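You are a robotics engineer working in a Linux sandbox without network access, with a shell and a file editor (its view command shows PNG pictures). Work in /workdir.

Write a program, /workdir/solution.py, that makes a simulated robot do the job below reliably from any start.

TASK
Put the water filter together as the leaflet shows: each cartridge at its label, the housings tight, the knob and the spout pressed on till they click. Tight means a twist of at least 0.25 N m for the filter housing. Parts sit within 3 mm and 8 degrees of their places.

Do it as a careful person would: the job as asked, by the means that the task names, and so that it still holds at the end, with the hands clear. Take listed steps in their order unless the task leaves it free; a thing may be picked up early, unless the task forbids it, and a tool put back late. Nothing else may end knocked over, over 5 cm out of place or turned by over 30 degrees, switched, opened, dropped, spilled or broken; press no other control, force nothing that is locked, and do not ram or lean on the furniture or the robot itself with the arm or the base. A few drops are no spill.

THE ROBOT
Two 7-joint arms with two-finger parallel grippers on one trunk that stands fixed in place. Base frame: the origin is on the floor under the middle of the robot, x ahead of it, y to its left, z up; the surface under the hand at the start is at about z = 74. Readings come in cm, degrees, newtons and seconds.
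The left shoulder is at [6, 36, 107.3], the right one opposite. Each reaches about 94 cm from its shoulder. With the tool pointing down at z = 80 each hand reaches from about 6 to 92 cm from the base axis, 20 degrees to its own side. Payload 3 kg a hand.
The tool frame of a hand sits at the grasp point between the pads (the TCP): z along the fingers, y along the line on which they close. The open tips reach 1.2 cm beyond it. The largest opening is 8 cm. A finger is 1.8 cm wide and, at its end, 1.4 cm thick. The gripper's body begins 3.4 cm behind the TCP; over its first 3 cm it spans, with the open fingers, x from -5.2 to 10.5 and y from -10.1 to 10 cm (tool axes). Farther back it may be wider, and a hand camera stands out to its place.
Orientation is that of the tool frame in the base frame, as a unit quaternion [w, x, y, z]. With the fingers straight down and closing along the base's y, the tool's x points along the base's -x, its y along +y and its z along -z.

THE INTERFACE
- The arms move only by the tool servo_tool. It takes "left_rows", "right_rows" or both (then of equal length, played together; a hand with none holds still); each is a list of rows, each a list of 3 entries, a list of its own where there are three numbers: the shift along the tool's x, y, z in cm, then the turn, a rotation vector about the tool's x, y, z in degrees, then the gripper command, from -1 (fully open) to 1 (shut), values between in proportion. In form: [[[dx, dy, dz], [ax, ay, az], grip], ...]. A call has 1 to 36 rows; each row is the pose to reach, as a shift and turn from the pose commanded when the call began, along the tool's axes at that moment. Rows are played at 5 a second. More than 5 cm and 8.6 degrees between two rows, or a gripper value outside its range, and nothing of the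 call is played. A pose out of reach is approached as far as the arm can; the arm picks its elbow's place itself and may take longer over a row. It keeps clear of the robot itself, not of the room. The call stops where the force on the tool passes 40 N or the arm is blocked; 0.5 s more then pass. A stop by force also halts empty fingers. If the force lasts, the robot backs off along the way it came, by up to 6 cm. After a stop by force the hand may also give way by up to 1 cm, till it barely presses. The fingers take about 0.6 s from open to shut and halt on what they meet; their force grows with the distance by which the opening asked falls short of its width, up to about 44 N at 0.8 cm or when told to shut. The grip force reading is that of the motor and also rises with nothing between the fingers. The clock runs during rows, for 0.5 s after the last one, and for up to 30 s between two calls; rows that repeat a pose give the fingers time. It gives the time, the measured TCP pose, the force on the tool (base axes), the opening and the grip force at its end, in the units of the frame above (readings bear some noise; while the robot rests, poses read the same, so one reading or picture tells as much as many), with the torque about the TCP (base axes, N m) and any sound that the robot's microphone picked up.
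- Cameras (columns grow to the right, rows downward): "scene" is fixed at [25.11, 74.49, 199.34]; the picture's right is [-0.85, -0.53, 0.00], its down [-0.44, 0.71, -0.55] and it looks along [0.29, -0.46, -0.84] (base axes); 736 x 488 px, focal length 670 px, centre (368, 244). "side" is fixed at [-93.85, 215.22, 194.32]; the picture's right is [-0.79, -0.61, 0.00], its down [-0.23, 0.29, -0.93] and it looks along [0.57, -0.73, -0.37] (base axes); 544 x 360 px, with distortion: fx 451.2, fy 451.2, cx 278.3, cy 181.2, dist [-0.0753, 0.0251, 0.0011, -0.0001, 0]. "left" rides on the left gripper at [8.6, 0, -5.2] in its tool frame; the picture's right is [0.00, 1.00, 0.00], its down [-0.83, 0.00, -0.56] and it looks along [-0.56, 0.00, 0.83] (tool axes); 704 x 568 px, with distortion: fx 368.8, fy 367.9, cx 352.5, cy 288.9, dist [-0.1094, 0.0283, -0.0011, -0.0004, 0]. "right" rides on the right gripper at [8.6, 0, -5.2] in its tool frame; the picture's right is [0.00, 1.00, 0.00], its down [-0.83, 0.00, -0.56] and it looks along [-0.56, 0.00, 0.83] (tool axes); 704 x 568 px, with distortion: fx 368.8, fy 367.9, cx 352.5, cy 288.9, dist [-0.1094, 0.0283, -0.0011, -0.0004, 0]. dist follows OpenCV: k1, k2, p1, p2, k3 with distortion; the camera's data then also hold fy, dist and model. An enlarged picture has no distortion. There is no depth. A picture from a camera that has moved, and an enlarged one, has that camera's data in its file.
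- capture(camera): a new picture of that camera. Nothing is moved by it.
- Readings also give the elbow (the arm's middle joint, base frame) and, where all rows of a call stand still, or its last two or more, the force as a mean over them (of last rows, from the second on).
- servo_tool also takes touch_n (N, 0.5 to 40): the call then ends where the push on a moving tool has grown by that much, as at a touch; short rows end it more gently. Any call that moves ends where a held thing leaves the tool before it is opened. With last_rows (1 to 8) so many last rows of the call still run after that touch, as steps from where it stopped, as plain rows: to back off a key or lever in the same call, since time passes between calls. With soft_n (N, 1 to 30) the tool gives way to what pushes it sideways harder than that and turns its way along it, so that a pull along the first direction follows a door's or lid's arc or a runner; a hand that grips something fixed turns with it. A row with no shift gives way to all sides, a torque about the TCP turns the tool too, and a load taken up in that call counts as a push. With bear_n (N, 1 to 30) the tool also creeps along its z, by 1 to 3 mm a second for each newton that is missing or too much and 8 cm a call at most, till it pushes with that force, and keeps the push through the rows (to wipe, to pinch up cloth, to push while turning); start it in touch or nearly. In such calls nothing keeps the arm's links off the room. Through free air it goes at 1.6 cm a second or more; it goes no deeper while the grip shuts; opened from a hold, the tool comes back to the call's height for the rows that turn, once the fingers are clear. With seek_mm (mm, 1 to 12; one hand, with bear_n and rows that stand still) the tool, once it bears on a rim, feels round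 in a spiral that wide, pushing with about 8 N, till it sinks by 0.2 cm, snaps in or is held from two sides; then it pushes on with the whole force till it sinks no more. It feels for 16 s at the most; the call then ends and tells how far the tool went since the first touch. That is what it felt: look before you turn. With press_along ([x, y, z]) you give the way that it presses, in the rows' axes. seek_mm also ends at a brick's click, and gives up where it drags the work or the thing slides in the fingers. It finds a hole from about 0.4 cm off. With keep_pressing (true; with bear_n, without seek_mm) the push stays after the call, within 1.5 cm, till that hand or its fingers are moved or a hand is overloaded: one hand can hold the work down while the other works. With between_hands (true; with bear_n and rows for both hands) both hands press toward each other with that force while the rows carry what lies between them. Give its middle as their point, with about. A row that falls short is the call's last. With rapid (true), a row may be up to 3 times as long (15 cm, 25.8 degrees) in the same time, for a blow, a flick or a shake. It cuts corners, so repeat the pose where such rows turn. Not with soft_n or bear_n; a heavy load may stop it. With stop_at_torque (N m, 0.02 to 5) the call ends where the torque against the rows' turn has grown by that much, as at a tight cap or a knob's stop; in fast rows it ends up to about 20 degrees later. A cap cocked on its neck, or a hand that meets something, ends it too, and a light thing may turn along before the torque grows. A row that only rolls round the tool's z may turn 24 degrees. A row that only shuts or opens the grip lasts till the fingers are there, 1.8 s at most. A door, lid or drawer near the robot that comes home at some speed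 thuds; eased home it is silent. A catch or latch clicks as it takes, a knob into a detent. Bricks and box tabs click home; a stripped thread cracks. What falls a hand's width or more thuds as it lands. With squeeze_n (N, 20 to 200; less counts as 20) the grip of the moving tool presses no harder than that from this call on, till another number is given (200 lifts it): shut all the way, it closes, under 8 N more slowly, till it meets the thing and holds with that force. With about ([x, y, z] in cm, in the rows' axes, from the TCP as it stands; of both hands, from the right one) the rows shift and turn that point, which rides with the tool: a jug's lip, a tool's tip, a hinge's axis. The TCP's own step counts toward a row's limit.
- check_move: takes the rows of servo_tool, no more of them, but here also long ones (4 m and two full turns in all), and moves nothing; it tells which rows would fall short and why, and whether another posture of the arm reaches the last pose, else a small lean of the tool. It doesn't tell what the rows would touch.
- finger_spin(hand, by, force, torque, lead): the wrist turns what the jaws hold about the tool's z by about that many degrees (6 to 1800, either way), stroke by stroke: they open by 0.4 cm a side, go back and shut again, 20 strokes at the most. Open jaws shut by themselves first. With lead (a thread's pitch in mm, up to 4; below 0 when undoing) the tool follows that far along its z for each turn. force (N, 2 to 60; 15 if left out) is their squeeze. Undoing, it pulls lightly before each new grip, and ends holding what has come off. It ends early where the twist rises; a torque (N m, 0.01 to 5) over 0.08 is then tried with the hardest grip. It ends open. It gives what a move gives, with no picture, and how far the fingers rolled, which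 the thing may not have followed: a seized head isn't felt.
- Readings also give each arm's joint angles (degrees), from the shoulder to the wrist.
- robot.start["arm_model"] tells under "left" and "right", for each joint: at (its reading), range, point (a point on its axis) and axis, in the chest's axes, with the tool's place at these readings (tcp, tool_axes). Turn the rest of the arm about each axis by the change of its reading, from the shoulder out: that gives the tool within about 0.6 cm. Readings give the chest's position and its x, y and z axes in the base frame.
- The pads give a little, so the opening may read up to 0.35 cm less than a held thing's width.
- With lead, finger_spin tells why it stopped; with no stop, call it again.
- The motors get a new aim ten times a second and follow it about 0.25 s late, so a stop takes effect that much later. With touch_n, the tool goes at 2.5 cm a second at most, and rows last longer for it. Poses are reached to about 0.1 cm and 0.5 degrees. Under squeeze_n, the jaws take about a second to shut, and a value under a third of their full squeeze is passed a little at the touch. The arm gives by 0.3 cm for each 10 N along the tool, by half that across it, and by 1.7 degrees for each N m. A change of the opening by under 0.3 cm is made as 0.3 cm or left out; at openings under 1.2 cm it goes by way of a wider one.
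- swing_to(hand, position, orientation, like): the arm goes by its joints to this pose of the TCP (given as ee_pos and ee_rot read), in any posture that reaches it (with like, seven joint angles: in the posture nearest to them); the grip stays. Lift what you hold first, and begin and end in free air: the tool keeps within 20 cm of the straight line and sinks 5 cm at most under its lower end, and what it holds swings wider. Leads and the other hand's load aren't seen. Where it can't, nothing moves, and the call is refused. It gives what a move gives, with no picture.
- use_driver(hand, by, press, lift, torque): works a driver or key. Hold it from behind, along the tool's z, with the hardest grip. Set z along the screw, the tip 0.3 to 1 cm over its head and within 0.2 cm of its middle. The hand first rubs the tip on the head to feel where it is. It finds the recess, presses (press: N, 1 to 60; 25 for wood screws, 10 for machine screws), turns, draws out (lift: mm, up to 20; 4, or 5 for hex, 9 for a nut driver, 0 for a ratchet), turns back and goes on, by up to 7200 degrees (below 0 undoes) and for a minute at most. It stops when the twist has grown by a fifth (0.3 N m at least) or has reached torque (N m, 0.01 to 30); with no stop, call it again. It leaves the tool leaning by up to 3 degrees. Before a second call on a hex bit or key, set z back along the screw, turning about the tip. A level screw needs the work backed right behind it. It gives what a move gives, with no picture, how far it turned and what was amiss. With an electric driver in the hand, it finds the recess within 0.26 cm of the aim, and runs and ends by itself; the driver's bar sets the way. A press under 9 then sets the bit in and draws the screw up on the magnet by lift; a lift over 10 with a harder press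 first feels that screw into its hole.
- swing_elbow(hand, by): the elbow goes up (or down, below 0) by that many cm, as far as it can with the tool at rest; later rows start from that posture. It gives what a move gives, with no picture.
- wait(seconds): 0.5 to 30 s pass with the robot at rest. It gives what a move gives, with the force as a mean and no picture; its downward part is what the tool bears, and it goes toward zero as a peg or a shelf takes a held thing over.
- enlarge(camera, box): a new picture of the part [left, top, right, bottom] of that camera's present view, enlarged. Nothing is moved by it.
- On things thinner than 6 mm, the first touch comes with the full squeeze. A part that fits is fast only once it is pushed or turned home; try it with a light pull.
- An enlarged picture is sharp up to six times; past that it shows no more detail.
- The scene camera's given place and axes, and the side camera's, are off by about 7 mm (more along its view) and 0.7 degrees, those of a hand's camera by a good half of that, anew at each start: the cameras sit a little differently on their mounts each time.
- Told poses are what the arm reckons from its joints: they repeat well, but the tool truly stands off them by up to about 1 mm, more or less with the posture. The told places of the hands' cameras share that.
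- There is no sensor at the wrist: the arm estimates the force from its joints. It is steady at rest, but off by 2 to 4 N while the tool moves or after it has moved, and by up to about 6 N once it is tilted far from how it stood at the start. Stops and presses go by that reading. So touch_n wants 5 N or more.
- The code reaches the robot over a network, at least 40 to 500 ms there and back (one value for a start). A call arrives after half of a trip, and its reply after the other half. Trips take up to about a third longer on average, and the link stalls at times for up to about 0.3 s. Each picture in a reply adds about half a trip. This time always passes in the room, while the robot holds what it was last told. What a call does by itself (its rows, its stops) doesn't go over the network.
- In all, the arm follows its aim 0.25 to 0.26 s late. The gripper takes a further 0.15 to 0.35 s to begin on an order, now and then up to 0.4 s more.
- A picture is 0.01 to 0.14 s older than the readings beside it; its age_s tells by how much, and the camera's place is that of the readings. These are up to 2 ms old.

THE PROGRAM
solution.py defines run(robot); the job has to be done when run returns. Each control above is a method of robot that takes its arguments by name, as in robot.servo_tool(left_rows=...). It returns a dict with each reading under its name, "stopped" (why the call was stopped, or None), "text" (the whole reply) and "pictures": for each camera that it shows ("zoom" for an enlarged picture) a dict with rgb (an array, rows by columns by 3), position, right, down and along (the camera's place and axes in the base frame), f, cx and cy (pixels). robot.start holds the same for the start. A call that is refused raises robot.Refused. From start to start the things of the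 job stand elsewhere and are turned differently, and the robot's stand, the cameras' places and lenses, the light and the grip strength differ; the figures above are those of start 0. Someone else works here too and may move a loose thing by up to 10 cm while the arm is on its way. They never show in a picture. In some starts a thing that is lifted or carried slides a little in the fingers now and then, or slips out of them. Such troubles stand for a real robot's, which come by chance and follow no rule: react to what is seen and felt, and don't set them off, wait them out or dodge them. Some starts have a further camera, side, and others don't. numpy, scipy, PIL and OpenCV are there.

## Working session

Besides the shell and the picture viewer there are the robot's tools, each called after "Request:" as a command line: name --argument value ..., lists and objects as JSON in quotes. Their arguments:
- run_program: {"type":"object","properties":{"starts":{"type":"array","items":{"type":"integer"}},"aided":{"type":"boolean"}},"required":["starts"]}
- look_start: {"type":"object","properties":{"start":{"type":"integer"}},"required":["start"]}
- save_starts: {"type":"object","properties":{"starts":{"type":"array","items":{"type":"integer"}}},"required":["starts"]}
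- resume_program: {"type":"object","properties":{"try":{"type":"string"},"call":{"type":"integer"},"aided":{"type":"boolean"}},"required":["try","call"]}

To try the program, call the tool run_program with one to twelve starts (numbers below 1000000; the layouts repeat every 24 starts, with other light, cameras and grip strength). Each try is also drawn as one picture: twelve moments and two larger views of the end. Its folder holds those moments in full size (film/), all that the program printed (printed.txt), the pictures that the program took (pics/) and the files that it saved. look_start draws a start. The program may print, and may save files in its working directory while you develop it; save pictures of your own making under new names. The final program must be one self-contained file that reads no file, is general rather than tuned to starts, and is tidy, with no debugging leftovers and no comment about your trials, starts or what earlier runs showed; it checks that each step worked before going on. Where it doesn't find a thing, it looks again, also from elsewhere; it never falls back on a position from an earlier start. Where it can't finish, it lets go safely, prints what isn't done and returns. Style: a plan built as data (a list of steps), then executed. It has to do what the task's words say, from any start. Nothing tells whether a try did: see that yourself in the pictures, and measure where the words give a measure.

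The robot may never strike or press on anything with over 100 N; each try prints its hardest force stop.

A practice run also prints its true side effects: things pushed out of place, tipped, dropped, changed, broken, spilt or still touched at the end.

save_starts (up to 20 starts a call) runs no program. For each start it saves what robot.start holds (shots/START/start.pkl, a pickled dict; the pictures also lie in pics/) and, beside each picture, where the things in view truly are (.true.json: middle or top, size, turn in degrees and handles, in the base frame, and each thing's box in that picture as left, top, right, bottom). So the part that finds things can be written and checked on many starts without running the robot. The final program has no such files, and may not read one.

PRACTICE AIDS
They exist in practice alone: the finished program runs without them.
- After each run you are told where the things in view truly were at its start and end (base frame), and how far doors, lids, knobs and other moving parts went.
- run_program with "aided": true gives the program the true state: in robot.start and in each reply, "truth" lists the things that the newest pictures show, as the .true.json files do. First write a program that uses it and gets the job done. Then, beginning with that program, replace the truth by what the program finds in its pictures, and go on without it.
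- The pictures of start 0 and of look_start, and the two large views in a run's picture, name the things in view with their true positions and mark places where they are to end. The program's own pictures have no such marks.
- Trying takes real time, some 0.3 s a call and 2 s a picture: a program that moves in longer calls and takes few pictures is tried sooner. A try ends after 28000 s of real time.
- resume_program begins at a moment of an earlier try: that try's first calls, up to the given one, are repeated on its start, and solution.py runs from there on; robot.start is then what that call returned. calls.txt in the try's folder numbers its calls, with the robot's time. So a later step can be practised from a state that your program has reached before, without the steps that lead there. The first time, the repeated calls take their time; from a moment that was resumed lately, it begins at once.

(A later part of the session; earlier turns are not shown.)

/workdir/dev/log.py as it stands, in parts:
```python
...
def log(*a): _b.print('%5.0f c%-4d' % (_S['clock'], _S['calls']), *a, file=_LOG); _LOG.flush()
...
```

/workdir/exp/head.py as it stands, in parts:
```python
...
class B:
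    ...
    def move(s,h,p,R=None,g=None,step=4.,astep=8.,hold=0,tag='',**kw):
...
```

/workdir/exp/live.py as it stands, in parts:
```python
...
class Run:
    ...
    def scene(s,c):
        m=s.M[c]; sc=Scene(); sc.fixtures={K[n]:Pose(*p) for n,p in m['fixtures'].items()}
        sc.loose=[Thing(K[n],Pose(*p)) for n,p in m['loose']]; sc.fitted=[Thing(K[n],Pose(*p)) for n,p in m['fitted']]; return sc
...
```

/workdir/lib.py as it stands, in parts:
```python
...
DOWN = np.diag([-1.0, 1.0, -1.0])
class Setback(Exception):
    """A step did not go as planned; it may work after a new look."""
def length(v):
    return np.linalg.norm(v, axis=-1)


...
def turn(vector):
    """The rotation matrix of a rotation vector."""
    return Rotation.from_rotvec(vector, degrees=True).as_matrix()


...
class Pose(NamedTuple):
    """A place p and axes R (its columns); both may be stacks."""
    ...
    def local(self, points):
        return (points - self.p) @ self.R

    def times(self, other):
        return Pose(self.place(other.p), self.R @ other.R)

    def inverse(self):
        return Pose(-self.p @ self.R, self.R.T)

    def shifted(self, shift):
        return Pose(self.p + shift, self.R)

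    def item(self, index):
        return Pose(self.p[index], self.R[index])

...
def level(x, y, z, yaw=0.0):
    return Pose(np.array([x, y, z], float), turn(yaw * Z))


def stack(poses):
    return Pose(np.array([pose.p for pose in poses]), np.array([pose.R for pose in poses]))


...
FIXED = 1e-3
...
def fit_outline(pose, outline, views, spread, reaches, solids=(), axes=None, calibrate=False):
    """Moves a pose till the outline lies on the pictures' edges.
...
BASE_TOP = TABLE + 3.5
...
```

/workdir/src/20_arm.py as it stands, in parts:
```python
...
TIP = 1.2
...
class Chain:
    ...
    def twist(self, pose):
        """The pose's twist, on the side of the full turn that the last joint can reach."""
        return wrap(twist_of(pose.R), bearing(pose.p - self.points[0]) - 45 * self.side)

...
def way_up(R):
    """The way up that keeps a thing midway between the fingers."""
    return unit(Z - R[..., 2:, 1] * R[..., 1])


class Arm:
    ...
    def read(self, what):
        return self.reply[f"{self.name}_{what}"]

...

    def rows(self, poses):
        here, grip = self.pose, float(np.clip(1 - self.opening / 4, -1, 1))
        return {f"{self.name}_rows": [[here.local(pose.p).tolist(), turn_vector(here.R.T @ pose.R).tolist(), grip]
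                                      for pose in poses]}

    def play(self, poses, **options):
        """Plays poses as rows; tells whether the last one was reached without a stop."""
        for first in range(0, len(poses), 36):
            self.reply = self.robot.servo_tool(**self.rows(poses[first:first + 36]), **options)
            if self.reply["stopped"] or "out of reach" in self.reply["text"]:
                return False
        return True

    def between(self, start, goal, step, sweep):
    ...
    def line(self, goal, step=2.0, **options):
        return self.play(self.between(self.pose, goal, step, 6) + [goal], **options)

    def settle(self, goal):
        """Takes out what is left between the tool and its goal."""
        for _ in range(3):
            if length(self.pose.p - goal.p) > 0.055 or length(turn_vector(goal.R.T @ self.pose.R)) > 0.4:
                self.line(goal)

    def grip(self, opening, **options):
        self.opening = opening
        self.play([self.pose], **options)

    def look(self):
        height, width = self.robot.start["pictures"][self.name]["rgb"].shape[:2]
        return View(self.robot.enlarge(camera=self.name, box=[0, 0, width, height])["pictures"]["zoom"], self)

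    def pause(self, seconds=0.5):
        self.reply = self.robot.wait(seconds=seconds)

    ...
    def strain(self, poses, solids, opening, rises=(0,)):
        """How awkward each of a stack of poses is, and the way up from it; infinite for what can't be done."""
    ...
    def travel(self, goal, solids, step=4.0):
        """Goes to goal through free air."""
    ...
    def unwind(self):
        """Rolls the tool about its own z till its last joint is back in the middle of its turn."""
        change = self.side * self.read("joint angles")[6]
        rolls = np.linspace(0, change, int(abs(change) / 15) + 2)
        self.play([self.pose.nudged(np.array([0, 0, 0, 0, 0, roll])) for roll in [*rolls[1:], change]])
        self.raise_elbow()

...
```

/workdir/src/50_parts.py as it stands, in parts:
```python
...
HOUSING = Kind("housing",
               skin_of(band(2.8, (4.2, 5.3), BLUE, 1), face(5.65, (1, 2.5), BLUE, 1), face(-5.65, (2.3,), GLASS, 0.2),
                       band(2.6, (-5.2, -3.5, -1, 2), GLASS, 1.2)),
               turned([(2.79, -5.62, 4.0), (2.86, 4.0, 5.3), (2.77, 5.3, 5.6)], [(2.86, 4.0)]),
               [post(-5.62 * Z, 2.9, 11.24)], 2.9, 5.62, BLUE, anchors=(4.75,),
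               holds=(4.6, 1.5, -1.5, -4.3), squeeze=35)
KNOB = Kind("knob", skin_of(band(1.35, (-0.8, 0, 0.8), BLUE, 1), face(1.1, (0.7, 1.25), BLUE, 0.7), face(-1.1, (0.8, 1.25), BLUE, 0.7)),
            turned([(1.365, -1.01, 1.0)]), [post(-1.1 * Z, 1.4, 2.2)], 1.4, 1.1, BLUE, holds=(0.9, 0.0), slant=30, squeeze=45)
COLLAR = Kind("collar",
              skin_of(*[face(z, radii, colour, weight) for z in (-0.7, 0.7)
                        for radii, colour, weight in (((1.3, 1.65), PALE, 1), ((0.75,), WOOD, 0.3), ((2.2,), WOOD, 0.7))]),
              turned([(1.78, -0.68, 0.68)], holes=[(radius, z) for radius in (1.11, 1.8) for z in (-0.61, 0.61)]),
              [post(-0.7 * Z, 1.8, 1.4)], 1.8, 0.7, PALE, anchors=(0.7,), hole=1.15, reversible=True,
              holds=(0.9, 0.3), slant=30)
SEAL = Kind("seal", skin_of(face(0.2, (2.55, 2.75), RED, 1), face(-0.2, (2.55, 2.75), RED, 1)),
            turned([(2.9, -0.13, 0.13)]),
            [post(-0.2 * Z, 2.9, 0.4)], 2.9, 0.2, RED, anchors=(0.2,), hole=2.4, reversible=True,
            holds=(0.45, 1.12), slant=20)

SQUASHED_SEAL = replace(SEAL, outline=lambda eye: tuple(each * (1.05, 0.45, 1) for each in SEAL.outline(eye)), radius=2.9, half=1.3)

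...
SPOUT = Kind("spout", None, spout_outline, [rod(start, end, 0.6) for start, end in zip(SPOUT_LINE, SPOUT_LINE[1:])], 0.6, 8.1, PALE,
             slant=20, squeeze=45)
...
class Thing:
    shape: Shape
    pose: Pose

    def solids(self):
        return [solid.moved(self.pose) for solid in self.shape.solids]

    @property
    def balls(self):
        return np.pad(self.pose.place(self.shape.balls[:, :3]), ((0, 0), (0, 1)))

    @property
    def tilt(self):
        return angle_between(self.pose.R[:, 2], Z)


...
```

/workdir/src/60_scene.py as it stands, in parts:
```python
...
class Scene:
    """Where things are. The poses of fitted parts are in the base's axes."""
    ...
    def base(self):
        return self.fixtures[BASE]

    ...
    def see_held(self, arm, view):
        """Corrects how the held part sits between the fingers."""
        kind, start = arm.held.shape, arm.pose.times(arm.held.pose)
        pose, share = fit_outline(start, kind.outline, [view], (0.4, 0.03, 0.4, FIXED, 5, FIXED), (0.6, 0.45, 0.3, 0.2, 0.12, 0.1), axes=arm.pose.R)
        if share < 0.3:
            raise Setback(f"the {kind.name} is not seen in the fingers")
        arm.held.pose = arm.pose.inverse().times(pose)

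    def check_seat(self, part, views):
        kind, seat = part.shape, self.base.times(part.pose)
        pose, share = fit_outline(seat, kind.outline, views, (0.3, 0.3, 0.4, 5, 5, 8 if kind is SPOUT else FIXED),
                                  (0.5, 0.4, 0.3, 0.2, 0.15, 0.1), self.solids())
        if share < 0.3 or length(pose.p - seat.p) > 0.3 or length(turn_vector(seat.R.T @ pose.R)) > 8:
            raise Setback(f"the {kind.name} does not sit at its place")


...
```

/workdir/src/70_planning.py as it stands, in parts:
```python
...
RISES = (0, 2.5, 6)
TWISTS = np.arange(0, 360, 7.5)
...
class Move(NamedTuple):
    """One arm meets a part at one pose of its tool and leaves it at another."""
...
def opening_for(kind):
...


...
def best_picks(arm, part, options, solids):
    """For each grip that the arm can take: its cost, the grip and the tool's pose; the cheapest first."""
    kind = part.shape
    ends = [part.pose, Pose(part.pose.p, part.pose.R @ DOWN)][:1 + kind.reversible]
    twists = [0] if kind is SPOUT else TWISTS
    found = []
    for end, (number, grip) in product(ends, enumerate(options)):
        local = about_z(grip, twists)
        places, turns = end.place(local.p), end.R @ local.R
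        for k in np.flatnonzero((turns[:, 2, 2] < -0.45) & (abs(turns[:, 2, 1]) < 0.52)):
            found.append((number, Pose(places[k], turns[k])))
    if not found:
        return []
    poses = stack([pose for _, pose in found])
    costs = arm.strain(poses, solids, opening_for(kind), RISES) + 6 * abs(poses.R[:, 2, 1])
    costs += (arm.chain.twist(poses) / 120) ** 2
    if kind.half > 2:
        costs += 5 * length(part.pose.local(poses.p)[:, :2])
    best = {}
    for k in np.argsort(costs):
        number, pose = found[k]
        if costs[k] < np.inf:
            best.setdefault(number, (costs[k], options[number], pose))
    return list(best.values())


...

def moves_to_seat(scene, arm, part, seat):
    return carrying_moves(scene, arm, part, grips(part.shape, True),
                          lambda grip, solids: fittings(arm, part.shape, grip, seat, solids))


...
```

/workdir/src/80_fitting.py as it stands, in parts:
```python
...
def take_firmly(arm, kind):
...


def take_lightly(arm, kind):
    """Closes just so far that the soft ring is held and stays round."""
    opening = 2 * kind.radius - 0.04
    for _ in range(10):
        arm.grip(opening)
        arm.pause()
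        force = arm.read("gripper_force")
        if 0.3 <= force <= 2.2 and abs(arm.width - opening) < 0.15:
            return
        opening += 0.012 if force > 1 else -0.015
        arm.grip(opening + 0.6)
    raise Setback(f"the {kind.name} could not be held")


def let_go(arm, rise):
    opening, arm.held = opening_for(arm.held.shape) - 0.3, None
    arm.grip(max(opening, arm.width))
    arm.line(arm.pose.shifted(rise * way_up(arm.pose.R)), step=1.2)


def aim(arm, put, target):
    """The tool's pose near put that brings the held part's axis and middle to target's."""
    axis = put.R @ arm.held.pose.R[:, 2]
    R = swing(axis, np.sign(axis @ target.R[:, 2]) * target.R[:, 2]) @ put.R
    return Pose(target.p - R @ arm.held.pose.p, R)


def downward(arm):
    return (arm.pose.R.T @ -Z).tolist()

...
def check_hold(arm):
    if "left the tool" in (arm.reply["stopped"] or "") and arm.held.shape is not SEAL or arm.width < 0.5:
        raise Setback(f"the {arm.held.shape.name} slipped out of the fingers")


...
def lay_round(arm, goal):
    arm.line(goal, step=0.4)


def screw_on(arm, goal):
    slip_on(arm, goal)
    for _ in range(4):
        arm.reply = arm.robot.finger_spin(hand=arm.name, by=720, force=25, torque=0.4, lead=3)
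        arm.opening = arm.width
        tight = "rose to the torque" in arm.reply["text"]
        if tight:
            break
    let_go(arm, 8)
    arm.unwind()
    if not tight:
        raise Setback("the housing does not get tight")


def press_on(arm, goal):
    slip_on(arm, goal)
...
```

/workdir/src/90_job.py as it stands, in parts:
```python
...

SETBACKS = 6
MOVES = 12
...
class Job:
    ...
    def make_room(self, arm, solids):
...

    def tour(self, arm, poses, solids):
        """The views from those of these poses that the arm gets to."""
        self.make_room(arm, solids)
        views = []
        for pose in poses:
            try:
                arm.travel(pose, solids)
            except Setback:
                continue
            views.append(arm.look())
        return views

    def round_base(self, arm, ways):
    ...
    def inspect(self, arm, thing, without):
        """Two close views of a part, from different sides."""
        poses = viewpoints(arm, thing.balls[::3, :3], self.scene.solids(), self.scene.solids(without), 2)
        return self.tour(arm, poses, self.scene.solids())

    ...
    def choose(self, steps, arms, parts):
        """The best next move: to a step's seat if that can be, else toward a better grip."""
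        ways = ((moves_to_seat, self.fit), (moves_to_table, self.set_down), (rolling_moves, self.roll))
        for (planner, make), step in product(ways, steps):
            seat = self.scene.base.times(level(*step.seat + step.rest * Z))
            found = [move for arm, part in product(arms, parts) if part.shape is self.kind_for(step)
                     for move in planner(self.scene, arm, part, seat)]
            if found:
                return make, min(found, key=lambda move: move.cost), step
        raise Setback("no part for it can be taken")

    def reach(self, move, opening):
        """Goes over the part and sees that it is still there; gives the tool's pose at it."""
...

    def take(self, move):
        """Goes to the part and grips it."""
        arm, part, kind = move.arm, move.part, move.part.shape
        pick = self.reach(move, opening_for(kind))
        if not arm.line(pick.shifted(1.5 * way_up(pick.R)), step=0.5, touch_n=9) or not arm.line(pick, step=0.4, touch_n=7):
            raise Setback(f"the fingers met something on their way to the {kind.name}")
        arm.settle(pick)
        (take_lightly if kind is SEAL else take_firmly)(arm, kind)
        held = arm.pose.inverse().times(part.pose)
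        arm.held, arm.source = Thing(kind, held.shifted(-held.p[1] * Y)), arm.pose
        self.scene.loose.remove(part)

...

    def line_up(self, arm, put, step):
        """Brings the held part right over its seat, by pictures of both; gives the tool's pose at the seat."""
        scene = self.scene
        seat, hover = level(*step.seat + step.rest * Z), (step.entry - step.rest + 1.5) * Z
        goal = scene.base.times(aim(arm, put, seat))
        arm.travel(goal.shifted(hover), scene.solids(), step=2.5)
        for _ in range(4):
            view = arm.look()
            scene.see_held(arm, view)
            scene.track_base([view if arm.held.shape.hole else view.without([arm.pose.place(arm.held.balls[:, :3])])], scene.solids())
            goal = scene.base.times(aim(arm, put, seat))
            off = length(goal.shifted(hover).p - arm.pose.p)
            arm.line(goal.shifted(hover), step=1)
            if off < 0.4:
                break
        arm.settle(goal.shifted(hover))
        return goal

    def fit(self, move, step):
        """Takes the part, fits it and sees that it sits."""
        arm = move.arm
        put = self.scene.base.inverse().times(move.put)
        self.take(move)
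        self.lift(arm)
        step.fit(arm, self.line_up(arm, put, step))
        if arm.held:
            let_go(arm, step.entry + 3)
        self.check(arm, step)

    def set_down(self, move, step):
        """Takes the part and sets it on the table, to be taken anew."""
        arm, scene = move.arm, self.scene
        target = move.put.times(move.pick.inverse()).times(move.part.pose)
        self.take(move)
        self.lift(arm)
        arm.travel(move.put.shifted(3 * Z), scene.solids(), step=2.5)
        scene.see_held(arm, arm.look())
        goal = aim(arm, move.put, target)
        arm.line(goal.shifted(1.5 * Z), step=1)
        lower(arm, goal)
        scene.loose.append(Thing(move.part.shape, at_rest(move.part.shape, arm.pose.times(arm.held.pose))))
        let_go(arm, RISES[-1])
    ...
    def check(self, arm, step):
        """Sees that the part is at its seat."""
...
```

```bash
cd /workdir && python3 - <<'E'
def sub(f,a,b):
    s=open(f).read(); assert s.count(a)==1,(f,a,s.count(a)); open(f,'w').write(s.replace(a,b))
sub('src/50_parts.py',', radius=2.9, half=1.3)',', half=1.3, squeeze=20)')
sub('src/20_arm.py','''        for first in range(0, len(poses), 36):
            self.reply = self.robot.servo_tool(**self.rows(poses[first:first + 36]), **options)
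            if self.reply["stopped"] or "out of reach" in self.reply["text"]:
                return False
        return True
''','''        for _ in range(len(poses) // 36 + 6):
            self.reply = self.robot.servo_tool(**self.rows(poses[:36]), **options)
            if self.lost_hold and self.held and self.held.shape is SEAL:
                # So light a hold may be told as lost when it is not; a picture decides that later.
                poses = poses[length(stack(poses[:36]).p - self.pose.p).argmin():]
            elif self.reply["stopped"] or "out of reach" in self.reply["text"]:
                break
            elif not (poses := poses[36:]):
                return True
        return False
''')
sub('src/20_arm.py','''    def rows(self, poses):''','''    @property
    def lost_hold(self):
        return "left the tool" in (self.reply["stopped"] or "")

    def rows(self, poses):''')
sub('src/70_planning.py','''    if kind.half > 2:
        costs += 5 * length(part.pose.local(poses.p)[:, :2])
''','''    if kind.half > 2:
        costs += 5 * length(part.pose.local(poses.p)[:, :2])
    if kind is SEAL:
        costs += 15 * abs(part.pose.local(poses.p)[:, 2])
''')
sub('src/70_planning.py','''def moves_to_seat(scene''','''def caging_moves(scene, arm, part, seat):
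    """The fingers on either side of a seal that lies askew on its neck, and then on either side of the neck."""
    off = (part.pose.p - seat.p) * (1, 1, 0)
    if part.shape is not SEAL or length(off) > 2.2:
        return []
    picks = Pose(np.tile([*part.pose.p[:2], BASE_TOP + TIP + 0.15], (len(TWISTS), 1)), turn(np.outer(TWISTS, Z)) @ DOWN)
    costs = arm.strain(picks, scene.solids(part), opening_for(SEAL), RISES) + 20 * abs(picks.R[:, :, 0] @ off)
    k = (costs + (arm.chain.twist(picks) / 120) ** 2).argmin()
    return [Move(costs[k], arm, part, picks.item(k), picks.item(k).shifted(-off))] if costs[k] < np.inf else []


def moves_to_seat(scene''')
sub('src/60_scene.py','''        if share < 0.3:
            raise Setback(f"the {kind.name} is not seen in the fingers")
''','''        if share < 0.3:
            arm.held = None if kind is SEAL else arm.held
            raise Setback(f"the {kind.name} is not seen in the fingers")
''')
sub('src/60_scene.py','''        pose, share = fit_outline(seat, kind.outline, views, (0.3, 0.3, 0.4, 5, 5, 8 if kind is SPOUT else FIXED),
                                  (0.5, 0.4, 0.3, 0.2, 0.15, 0.1), self.solids())
        if share < 0.3 or''','''        tilting = FIXED if kind is COLLAR else 5
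        pose, share = fit_outline(seat, kind.outline, views, (0.3, 0.3, 0.4, tilting, tilting, 8 if kind is SPOUT else FIXED),
                                  (0.5, 0.4, 0.3, 0.2, 0.15, 0.1), self.solids())
        if share < 0.25 or''')
s=open('src/80_fitting.py').read()
a=s.index('def take_lightly'); b=s.index('def let_go')
s=s[:a]+'''def take_lightly(arm, kind):
    """Closes just so far that the soft ring is held and stays round."""
    opening = 2 * kind.radius - 0.04
    for _ in range(14):
        arm.grip(opening, squeeze_n=200)
        arm.pause()
        force = arm.read("gripper_force")
        if 0.35 <= force <= 1.4:
            return
        opening += min(0.018 * (force - 0.9), 0.02)
        arm.grip(opening + 0.6)
    raise Setback(f"the {kind.name} could not be held")


def take_squashed(arm, kind):
    """Takes the soft ring off a flat top with the very tips of the fingers."""
    arm.line(arm.pose.shifted(-0.5 * Z), step=0.15, touch_n=5)
    take_firmly(arm, kind)


def cage(arm, goal):
    """Pushes a seal to the middle of its neck."""
    arm.line(goal, step=0.3, touch_n=8)
    arm.grip(2 * SEAL.radius + 0.1, squeeze_n=200)
    arm.grip(opening_for(SEAL))
    arm.line(arm.pose.shifted(RISES[-1] * Z), step=1.2)


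'''+s[b:]
open('src/80_fitting.py','w').write(s)
sub('src/80_fitting.py','''    if "left the tool" in (arm.reply["stopped"] or "") and arm.held.shape is not SEAL or arm.width < 0.5:
''','''    if arm.lost_hold or arm.width < 0.5:
''')
sub('src/80_fitting.py','''    arm.line(goal, step=0.4)

''','''    arm.line(goal, step=0.4, touch_n=7)

''')
sub('src/80_fitting.py','''        if tight:
            break
    let_go''','''        if tight:
            break
    if tight and arm.pose.p[2] > goal.p[2] - 0.3:
        arm.reply = arm.robot.finger_spin(hand=arm.name, by=-720, force=35, torque=0.8, lead=-3)
        take_firmly(arm, HOUSING)
        arm.line(arm.pose.shifted(10 * Z), step=0.8, touch_n=12)
        arm.unwind()
        raise Setback("the housing sits cocked on its neck")
    let_go''')
sub('src/90_job.py','''    def tour(self, arm, poses, solids):
        """The views from those of these poses that the arm gets to."""
        self.make_room(arm, solids)
        views = []
        for pose in poses:
            try:
                arm.travel(pose, solids)
            except Setback:
                continue
            views.append(arm.look())
        return views
''','''    def tour(self, arm, poses, solids, enough=None):
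        """The views from those of these poses that the arm gets to."""
        self.make_room(arm, solids)
        views = []
        for pose in poses:
            if len(views) != enough:
                with suppress(Setback):
                    arm.travel(pose, solids)
                    views.append(arm.look())
        return views
''')
sub('src/90_job.py','''self.scene.solids(without), 2)
        return self.tour(arm, poses, self.scene.solids())''','''self.scene.solids(without), 4)
        return self.tour(arm, poses, self.scene.solids(), 2)''')
sub('src/90_job.py','''ways = ((moves_to_seat''','''ways = ((caging_moves, self.mend), (moves_to_seat''')
s=open('src/90_job.py').read()
a=s.index('    def take(self, move):'); b=s.index('    def line_up(')
s=s[:a]+'''    def straddle(self, move):
        """Brings the open fingers down on either side of the part."""
        arm, kind = move.arm, move.part.shape
        pick = self.reach(move, opening_for(kind))
        if not arm.line(pick.shifted(1.5 * way_up(pick.R)), step=0.5, touch_n=9) or not arm.line(pick, step=0.4, touch_n=7):
            raise Setback(f"the fingers met something on their way to the {kind.name}")
        arm.settle(pick)

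    def take(self, move):
        """Goes to the part and grips it."""
        arm, part, kind = move.arm, move.part, move.part.shape
        self.straddle(move)
        if kind is SEAL and arm.pose.local(part.pose.p)[2] > np.mean(kind.holds):
            kind, part.pose = SQUASHED_SEAL, Pose(part.pose.p, arm.pose.R)
        {SEAL: take_lightly, SQUASHED_SEAL: take_squashed}.get(kind, take_firmly)(arm, kind)
        held = arm.pose.inverse().times(part.pose)
        arm.held, arm.source = Thing(kind, held.shifted(-held.p[1] * Y)), arm.pose
        self.scene.loose.remove(part)

    def lift(self, arm):
        arm.line(arm.pose.shifted((4.5 if arm.held.shape is SPOUT else 2.5) * way_up(arm.pose.R)), step=0.5)
        check_hold(arm)
        if arm.held.shape is SEAL:
            self.scene.see_held(arm, arm.look())

'''+s[b:]
open('src/90_job.py','w').write(s)
sub('src/90_job.py','''        self.take(move)
        self.lift(arm)
        step.fit(arm, self.line_up(arm, put, step))
        if arm.held:
            let_go(arm, step.entry + 3)
        self.check(arm, step)
''','''        self.take(move)
        goal = self.scene.base.times(aim(arm, put, level(*step.seat + step.rest * Z)))
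        if length((goal.p - arm.pose.p)[:2]) < 0.4:
            goal = Pose(np.append(arm.pose.p[:2], goal.p[2]), arm.pose.R)
        else:
            self.lift(arm)
            goal = self.line_up(arm, put, step)
        step.fit(arm, goal)
        if arm.held:
            let_go(arm, step.entry + 3)
        self.check(arm, step)

    def mend(self, move, step):
        """Gets a seal that lies on its neck to drop round it."""
        self.straddle(move)
        cage(move.arm, move.put)
        self.scene.loose.remove(move.part)
        self.check(move.arm, step)
''')
sub('src/90_job.py','SETBACKS = 6','SETBACKS = 8')
E
cat > dev/t_lax.py <<'E'
_check_seat = Scene.check_seat
def _lax(scene, part, views):
    try: _check_seat(scene, part, views)
    except Setback as e:
        if part.shape in (KNOB, SPOUT, COLLAR): log('LAX', e)
        else: raise
Scene.check_seat = _lax
E
./build.sh dev/log.py dev/t_lax.py && python3 -c "import solution" && rm -f log.txt
```

```text
(no output)
```

Request:
run_program --starts '[28,30,27,24]' --aided true

```text
start 28: the program ran to its end; ended at 1946 s after 1155 calls; force stops 0; side effects: none; picture: runs/021_start28/film.png
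truly, at the start (base frame, cm): filter base middle [66.6, -1.2, 77.1], turned -85.0 degrees; housing seal middle [62.4, 38.5, 76.3], turned -90.0 degrees; sediment cartridge middle [70.6, 25.5, 79.9], turned 79.0 degrees; housing seal middle [62.4, 30.0, 76.3], turned -90.0 degrees; carbon cartridge middle [82.6, 21.8, 75.9], turned 88.0 degrees; housing seal middle [62.4, 21.5, 76.3], turned -90.0 degrees; mineral cartridge middle [81.6, 30.1, 78.7], turned -140.0 degrees; spout collar middle [52.5, -39.3, 74.7], turned 9.0 degrees; filter housing middle [69.1, -23.9, 78.1], turned 16.0 degrees; filter housing middle [73.6, -32.3, 80.8], turned -88.0 degrees; filter housing middle [75.2, -40.2, 78.0], turned -4.0 degrees; flow knob middle [55.4, -24.2, 75.1], turned -2.0 degrees; swivel spout middle [62.5, -40.0, 83.2], turned -88.0 degrees; cartridge board middle [67.4, 30.0, 75.2], turned -90.0 degrees; housing board middle [68.1, -32.4, 76.3], turned -88.0 degrees; water filter leaflet middle [90.8, -2.3, 87.3], turned -92.0 degrees
truly, at the end (base frame, cm): filter base middle [66.4, -1.1, 77.1], turned -88.0 degrees; housing seal middle [66.7, -6.1, 77.7], turned 9.0 degrees; sediment cartridge middle [66.0, 10.8, 82.2], turned 82.0 degrees; housing seal middle [66.3, 2.4, 77.7], turned -74.0 degrees; carbon cartridge middle [66.3, 2.3, 82.2], turned -139.0 degrees; housing seal middle [66.0, 10.9, 77.7], turned -75.0 degrees; mineral cartridge middle [66.7, -6.1, 82.2], turned -130.0 degrees; spout collar middle [64.1, -13.7, 78.2], turned 33.0 degrees; filter housing middle [66.3, 2.4, 83.5], turned 20.0 degrees; filter housing middle [66.0, 10.9, 83.5], turned 84.0 degrees; filter housing middle [66.6, -6.1, 83.5], turned -93.0 degrees; flow knob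 middle [70.5, -13.5, 78.6], turned -23.0 degrees; swivel spout middle [62.1, -39.8, 83.2], turned -95.0 degrees
seal round neck 3: the seal is not seen in the fingers
seal round neck 3: the left hand has no free way to [62. 38. 83.]
housing tight on neck 2: the left hand has no free way to [ 67. -30.  88.]
spout clicked into the socket: the spout is not seen in the fingers
spout clicked into the socket: the spout is not seen in the fingers
spout clicked into the socket: the base is not where it was
spout clicked into the socket: the spout is not seen in the fingers
spout clicked into the socket: the spout is not seen in the fingers
spout clicked into the socket: the base is not where it was
spout clicked into the socket: the spout is not seen in the fingers
spout clicked into the socket: the base is not where it was
Not done: spout clicked into the socket

start 30: the program ran to its end; ended at 1618 s after 867 calls; force stops 0; side effects: none; picture: runs/021_start30/film.png
truly, at the start (base frame, cm): filter base middle [68.0, 0.0, 77.1], turned -94.0 degrees; housing seal middle [62.7, 41.3, 76.3], turned -97.0 degrees; sediment cartridge middle [70.1, 34.1, 79.9], turned -176.0 degrees; housing seal middle [61.6, 32.8, 76.3], turned -97.0 degrees; carbon cartridge middle [73.9, 22.2, 79.9], turned -130.0 degrees; housing seal middle [60.6, 24.4, 76.3], turned -97.0 degrees; mineral cartridge middle [77.3, 48.6, 75.9], turned 173.0 degrees; spout collar middle [56.3, -17.8, 74.7], turned -23.0 degrees; filter housing middle [73.4, -25.0, 80.8], turned -88.0 degrees; filter housing middle [73.7, -33.8, 80.8], turned -88.0 degrees; filter housing middle [68.9, -49.2, 76.9], turned 178.0 degrees; flow knob middle [54.5, -24.3, 75.1], turned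 -83.0 degrees; swivel spout middle [62.6, -41.6, 83.2], turned -88.0 degrees; housing board middle [68.2, -33.9, 76.3], turned -88.0 degrees; cartridge board middle [66.6, 32.2, 75.2], turned -97.0 degrees
truly, at the end (base frame, cm): filter base middle [67.8, 0.0, 77.1], turned -95.0 degrees; housing seal middle [67.3, -5.0, 77.7], turned -94.0 degrees; sediment cartridge middle [68.8, 12.0, 82.2], turned -174.0 degrees; housing seal middle [68.1, 3.5, 77.7], turned -87.0 degrees; carbon cartridge middle [68.1, 3.5, 82.2], turned -150.0 degrees; housing seal middle [68.8, 11.9, 77.7], turned -93.0 degrees; mineral cartridge middle [67.4, -4.9, 82.2], turned 45.0 degrees; spout collar middle [64.0, -12.2, 78.2], turned 3.0 degrees; filter housing middle [68.8, 12.0, 83.5], turned 102.0 degrees; filter housing middle [68.1, 3.5, 83.5], turned 18.0 degrees; filter housing middle [67.4, -5.0, 83.5], turned 61.0 degrees; flow knob middle [70.4, -12.7, 78.6], turned -123.0 degrees; swivel spout middle [62.5, -41.7, 83.2], turned -87.0 degrees
seal round neck 2: the seal is not seen in the fingers
seal round neck 1: the seal does not sit at its place
seal round neck 1: the seal does not sit at its place
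seal round neck 1: the seal does not sit at its place
knob clicked on its stem: the knob is not where it was
spout clicked into the socket: the spout is not seen in the fingers
spout clicked into the socket: the right hand has no free way to [ 36. -38. 108.]
spout clicked into the socket: the right hand has no free way to [ 36. -38. 108.]
spout clicked into the socket: the right hand has no free way to [ 36. -38. 108.]
spout clicked into the socket: the right hand has no free way to [ 36. -38. 108.]
spout clicked into the socket: the right hand has no free way to [ 36. -38. 108.]
spout clicked into the socket: the right hand has no free way to [ 36. -38. 108.]
spout clicked into the socket: the right hand has no free way to [ 36. -38. 108.]
Not done: spout clicked into the socket

start 27: the program ran to its end; ended at 1776 s after 1081 calls; force stops 0; side effects: none; picture: runs/021_start27/film.png
truly, at the start (base frame, cm): filter base middle [65.7, 0.0, 77.1], turned -90.0 degrees; housing seal middle [61.0, 40.3, 76.3], turned -96.0 degrees; sediment cartridge middle [80.2, 33.3, 78.7], turned 113.0 degrees; housing seal middle [60.0, 31.8, 76.3], turned -96.0 degrees; carbon cartridge middle [66.9, 26.0, 79.9], turned -1.0 degrees; housing seal middle [59.1, 23.4, 76.3], turned -96.0 degrees; mineral cartridge middle [69.5, 40.1, 79.9], turned 70.0 degrees; spout collar middle [54.2, -6.5, 74.7], turned 49.0 degrees; filter housing middle [73.9, -23.8, 77.9], turned -168.0 degrees; filter housing middle [82.0, -38.8, 77.4], turned -61.0 degrees; filter housing middle [74.0, -50.8, 76.9], turned 14.0 degrees; flow knob middle [63.1, -22.9, 76.3], turned -117.0 degrees; swivel spout middle [61.6, -40.5, 83.2], turned -90.0 degrees; housing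 board middle [67.4, -33.0, 76.3], turned -90.0 degrees; cartridge board middle [65.0, 31.3, 75.2], turned -96.0 degrees
truly, at the end (base frame, cm): filter base middle [65.5, 0.1, 77.1], turned -92.0 degrees; housing seal middle [65.5, 3.7, 77.7], turned -113.0 degrees; sediment cartridge middle [65.8, 12.1, 82.2], turned 110.0 degrees; housing seal middle [65.4, -4.8, 77.7], turned -101.0 degrees; carbon cartridge middle [65.6, 3.6, 82.2], turned -25.0 degrees; housing seal middle [65.8, 12.2, 77.7], turned -54.0 degrees; mineral cartridge middle [65.3, -4.9, 82.2], turned 68.0 degrees; spout collar middle [62.3, -12.3, 78.2], turned 62.0 degrees; filter housing middle [65.9, 12.1, 83.5], turned 53.0 degrees; filter housing middle [65.6, 3.6, 83.5], turned 72.0 degrees; filter housing middle [65.3, -4.9, 83.5], turned -171.0 degrees; flow knob middle [68.7, -12.5, 78.6], turned -90.0 degrees; swivel spout middle [58.8, -12.3, 85.6], turned -89.0 degrees; cartridge board middle [65.0, 31.3, 75.2], turned -96.0 degrees
spout clicked into the socket: the spout is not seen in the fingers
spout clicked into the socket: the spout is not seen in the fingers
spout clicked into the socket: the spout is not seen in the fingers
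spout clicked into the socket: the spout is not seen in the fingers
spout clicked into the socket: the spout is not seen in the fingers
spout clicked into the socket: the spout is not seen in the fingers

start 24: the program ran to its end; ended at 854 s after 583 calls; force stops 0; side effects: none; picture: runs/021_start24/film.png
truly, at the start (base frame, cm): filter base middle [68.6, 4.6, 77.1], turned -84.0 degrees; housing seal middle [63.3, 45.0, 76.3], turned -95.0 degrees; sediment cartridge middle [75.9, 37.1, 79.9], turned -57.0 degrees; housing seal middle [62.6, 36.5, 76.3], turned -95.0 degrees; carbon cartridge middle [74.8, 26.6, 79.9], turned -159.0 degrees; housing seal middle [61.8, 28.0, 76.3], turned -95.0 degrees; mineral cartridge middle [75.9, 45.8, 79.9], turned -137.0 degrees; spout collar middle [80.6, -36.5, 74.7], turned -17.0 degrees; filter housing middle [72.4, -19.3, 80.8], turned -89.0 degrees; filter housing middle [73.3, -30.5, 78.1], turned 82.0 degrees; filter housing middle [71.5, -52.4, 76.9], turned 101.0 degrees; flow knob middle [59.6, -27.7, 76.3], turned 2.0 degrees; swivel spout middle [61.5, -35.9, 83.2], turned -89.0 degrees; cartridge board middle [67.5, 36.1, 75.2], turned -95.0 degrees; housing board middle [67.1, -28.3, 76.3], turned -89.0 degrees
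truly, at the end (base frame, cm): filter base middle [68.6, 4.6, 77.1], turned -84.0 degrees; housing seal middle [69.1, -0.5, 77.7], turned -81.0 degrees; sediment cartridge middle [75.9, 37.1, 79.9], turned -57.0 degrees; housing seal middle [65.4, 32.9, 76.0], turned 24.0 degrees; carbon cartridge middle [74.8, 26.6, 79.9], turned -159.0 degrees; housing seal middle [68.1, 8.1, 77.7], turned -117.0 degrees; mineral cartridge middle [75.9, 45.8, 79.9], turned -137.0 degrees; spout collar middle [80.6, -36.5, 74.7], turned -17.0 degrees; filter housing middle [72.4, -19.3, 80.8], turned -89.0 degrees; filter housing middle [73.3, -30.5, 78.1], turned 82.0 degrees; filter housing middle [71.5, -52.4, 76.9], turned 101.0 degrees; flow knob middle [59.6, -27.7, 76.3], turned 2.0 degrees; swivel spout middle [61.5, -35.9, 83.2], turned -89.0 degrees
seal round neck 3: the seal is not seen in the fingers
seal round neck 2: the seal is not seen in the fingers
seal round neck 2: the seal is not seen in the fingers
seal round neck 1: no part for it can be taken
seal round neck 1: no part for it can be taken
seal round neck 1: no part for it can be taken
seal round neck 1: no part for it can be taken
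seal round neck 1: no part for it can be taken
Not done: seal round neck 1; cartridge at label 1; cartridge at label 2; cartridge at label 3; housing tight on neck 1; housing tight on neck 2; housing tight on neck 3; knob clicked on its stem; collar over the socket; spout clicked into the socket
```

```bash
cd /workdir; grep "END\|=====" runs/021_start27/log.txt; awk '/===== spout/{f=1} f' runs/021_start27/log.txt | grep -v "fit find\|judged_spout\|^.*     [a-z ]* \[.*tilt" | cut -c1-230 | (head -22; echo ...; tail -22); ls runs/021_start27/*see_held_spout*
```

```text
    0 c0    ===== seal round neck 3 real 0 cpu 1
  310 c221  ===== cartridge at label 1 real 481 cpu 38
  444 c314  ===== housing tight on neck 1 real 676 cpu 47
 1065 c585  ===== knob clicked on its stem real 1686 cpu 82
 1115 c615  ===== collar over the socket real 1763 cpu 85
 1169 c654  ===== spout clicked into the socket real 1832 cpu 87
 1776 c1081 END real 2645 cpu 139
 1169 c654  ===== spout clicked into the socket real 1832 cpu 87
 1169 c654    move fit t right spout [ 65.05 -40.45  83.13] cost 2.3 pick[tw 0 lean 0] put[tw -2 lean 0] [ 61.8  -12.28  91.2 ] 0.0s
 1180 c662    track spout [ 65.14 -40.43  83.04] tilt 0 TRUE d [-3.54 -0.07  0.16] tilt 1 yaw -90.0 0.1s
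 1180 c662    move fit t right spout [ 65.14 -40.43  83.04] cost 2.3 pick[tw 0 lean 0] put[tw -2 lean 0] [ 61.8  -12.28  91.2 ] 0.0s
 1185 c665    fit confirm spout [665] share 0.45 moved [0.11 0.1  0.  ] [0.   0.   1.52] at [ 65.24 -40.33  83.04] TRUE d [-0.05 -0.08  0.16] tilt 1 yaw -90.0 yaw -88.6
 1188 c666       servo r {'touch_n': 9} [ 64.79 -40.29  90.1 ] F [-0.5, 1.5, -0.6] w 2.61 gf 0.0 
 1190 c667       servo r {'touch_n': 7} [ 64.77 -40.33  88.64] F [-0.1, 2.1, 1.7] w 2.61 gf 0.0 
 1194 c671       servo r {'squeeze_n': 45} [ 64.79 -40.33  88.66] F [0.1, 0.3, 1.2] w 1.13 gf 39.9 
 1195 c672       wait r {'seconds': 0.5} [ 64.79 -40.33  88.66] F [0.2, 0.3, 1.2] w 1.13 gf 39.8 
 1202 c676    fit see_held spout [676] share 0.20 moved [-0.18 -0.01  0.23] [-0.   -1.39 -0.  ] at [ 62.61 -12.24  89.08] TRUE d [-0.21 -0.03  0.51] tilt 1 yaw -92.0 yaw -92.7
 1202 c676  !!! spout clicked into the socket: the spout is not seen in the fingers
 1209 c679       servo r {'touch_n': 6} [ 64.77 -40.34  88.65] F [0.4, -0.1, 0.9] w 1.13 gf 40.0 stopped in row 14 (right hand): the force on the tool changed by as much as was asked; the
 1217 c684       swing_elbow right [  4. -47.  -7. 158.  -5.  69.   1.] 
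 1260 c723    fit track_base base [687, 690, 693] share 0.96 moved [ 0.05 -0.12  0.  ] [0.   0.   0.12] at [65.4   0.13 77.5 ] TRUE d [ 0.   -0.13 -0.4 ] tilt 0 yaw -92.0 yaw -91.9
 1260 c723  parts (0 s cpu, total 95)
 1260 c723    move fit t right spout [ 65.04 -40.38  83.14] cost 2.3 pick[tw 0 lean 0] put[tw -1 lean 0] [ 61.73 -12.25  91.2 ] 0.0s
 1269 c729    track spout [ 65.13 -40.49  83.14] tilt 1 TRUE d [-3.53 -0.01  0.06] tilt 1 yaw -88.0 0.1s
 1269 c729    move fit t right spout [ 65.13 -40.49  83.14] cost 2.3 pick[tw 2 lean 1] put[tw -1 lean 0] [ 61.73 -12.25  91.2 ] 0.0s
 1274 c732    fit confirm spout [732] share 0.61 moved [ 0.17 -0.14  0.  ] [-0.    0.   -1.69] at [ 65.29 -40.63  83.14] TRUE d [-0.09  0.16  0.11] tilt 1 yaw -88.0 yaw -89.5
 1277 c733       servo r {'touch_n': 9} [ 64.71 -40.48  90.27] F [0.3, 1.8, 0.2] w 2.57 gf 0.0 
 1279 c734       servo r {'touch_n': 7} [ 64.81 -40.56  88.68] F [-0.8, 1.2, 1.2] w 2.57 gf 0.0 
 1283 c738       servo r {'squeeze_n': 45} [ 64.73 -40.53  88.75] F [-0.9, 1.4, 0.7] w 1.13 gf 39.7 
...
 1690 c1047   fit track_base base [1011, 1014, 1017] share 0.98 moved [ 0.04 -0.1   0.  ] [0.   0.   0.04] at [65.4   0.13 77.5 ] TRUE d [ 0.   -0.13 -0.4 ] tilt 0 yaw -92.0 yaw -92.0
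 1690 c1047 parts (0 s cpu, total 137)
 1690 c1047   move fit t right spout [ 64.84 -40.54  83.17] cost 2.3 pick[tw -2 lean 0] put[tw -1 lean 0] [ 61.72 -12.26  91.2 ] 0.0s
 1702 c1053   track spout [ 64.86 -40.6   83.25] tilt 2 TRUE d [-3.46  0.1  -0.05] tilt 1 yaw -91.0 0.1s
 1702 c1053   move fit t right spout [ 64.86 -40.6   83.25] cost 2.4 pick[tw 0 lean 1] put[tw -1 lean 0] [ 61.72 -12.26  91.2 ] 0.1s
 1706 c1056   fit confirm spout [1056] share 0.39 moved [ 0.19  0.06 -0.  ] [ 0.    0.   -0.04] at [ 65.05 -40.54  83.25] TRUE d [-0.05  0.05  0.  ] tilt 1 yaw -91.0 yaw -89.9
 1709 c1057      servo r {'touch_n': 9} [ 64.5  -40.39  90.37] F [-1.0, 0.1, 0.0] w 2.57 gf 0.0 
 1711 c1058      servo r {'touch_n': 7} [ 64.51 -40.38  88.82] F [0.8, -0.3, -0.2] w 2.57 gf 0.0 
 1712 c1059      servo r {'squeeze_n': 45} [ 64.52 -40.39  88.82] F [1.1, -0.6, 0.1] w 1.13 gf 40.4 
 1713 c1060      wait r {'seconds': 0.5} [ 64.52 -40.39  88.82] F [1.3, -0.6, 0.1] w 1.13 gf 39.8 
 1720 c1064   fit see_held spout [1064] share 0.31 moved [-0.    0.01  0.02] [ 0.   -1.16  0.  ] at [ 62.27 -12.22  89.25] TRUE d [-0.07  0.    0.16] tilt 0 yaw -92.0 yaw -91.9
 1720 c1064   fit track_base base [1064] share 0.93 moved [ 0.03 -0.04  0.  ] [ 0.    0.   -0.05] at [65.42  0.09 77.5 ] TRUE d [-0.02 -0.09 -0.4 ] tilt 0 yaw -92.0 yaw -92.0
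 1723 c1066      servo r {'touch_n': 6} [ 61.88 -12.29  93.31] F [0.3, 1.2, 0.2] w 1.13 gf 40.0 stopped in row 6 (right hand): the force on the tool changed by as much as was asked; the 
 1740 c1067      servo r {'bear_n': 8, 'seek_mm': 4, 'press_along': [-0.03, 0.0, 1.0]} [ 62.01 -12.31  93.18] F [0.4, -0.1, 8.3] w 1.13 gf 40.0  the right tool went since the first touch: [0.12, -0.01, -0.12]
 1741 c1068      servo r {'touch_n': 6} [ 61.94 -12.38  93.21] F [1.6, -0.5, 0.4] w 1.13 gf 40.1 stopped in row 2 (right hand): the force on the tool changed by as much as was asked; the 
 1756 c1069      servo r {'bear_n': 8, 'seek_mm': 4, 'press_along': [-0.03, 0.0, 1.0]} [ 62.27 -11.97  91.04] F [-0.1, 0.2, 2.2] w 1.13 gf 39.7 stopped in row 4 (right hand): it sank and bears again, or is held from two sides; the
 1757 c1070      servo r {'touch_n': 6} [ 62.31 -12.07  91.02] F [0.8, -0.6, 3.5] w 1.13 gf 40.4 stopped in row 2 (right hand): the force on the tool changed by as much as was asked; the 
 1760 c1071      servo r {'bear_n': 25, 'press_along': [-0.02, 0.01, 1.0]} [ 62.21 -12.15  90.82] F [-11.7, -7.5, 24.6] w 1.13 gf 40.6  heard: snap
 1770 c1079   fit track_base base [1076, 1079] share 0.93 moved [0.09 0.12 0.  ] [0.   0.   0.12] at [65.51  0.21 77.5 ] TRUE d [-0.01 -0.11 -0.4 ] tilt 0 yaw -92.0 yaw -91.9
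 1770 c1079   fit check_seat spout [1076, 1079] share 0.68 moved [0.11 0.22 0.3 ] [ 1.54 -0.02  4.09] at [ 62.41 -11.97  85.6 ] TRUE d [-0.01 -0.2   0.  ] tilt 0 yaw -89.0 yaw -87.8
 1770 c1079 LAX the spout does not sit at its place
 1776 c1081 END real 2645 cpu 139
runs/021_start27/d0676_see_held_spout.jpg
runs/021_start27/d0743_see_held_spout.jpg
runs/021_start27/d0809_see_held_spout.jpg
runs/021_start27/d0872_see_held_spout.jpg
runs/021_start27/d0938_see_held_spout.jpg
runs/021_start27/d1001_see_held_spout.jpg
runs/021_start27/d1064_see_held_spout.jpg
```

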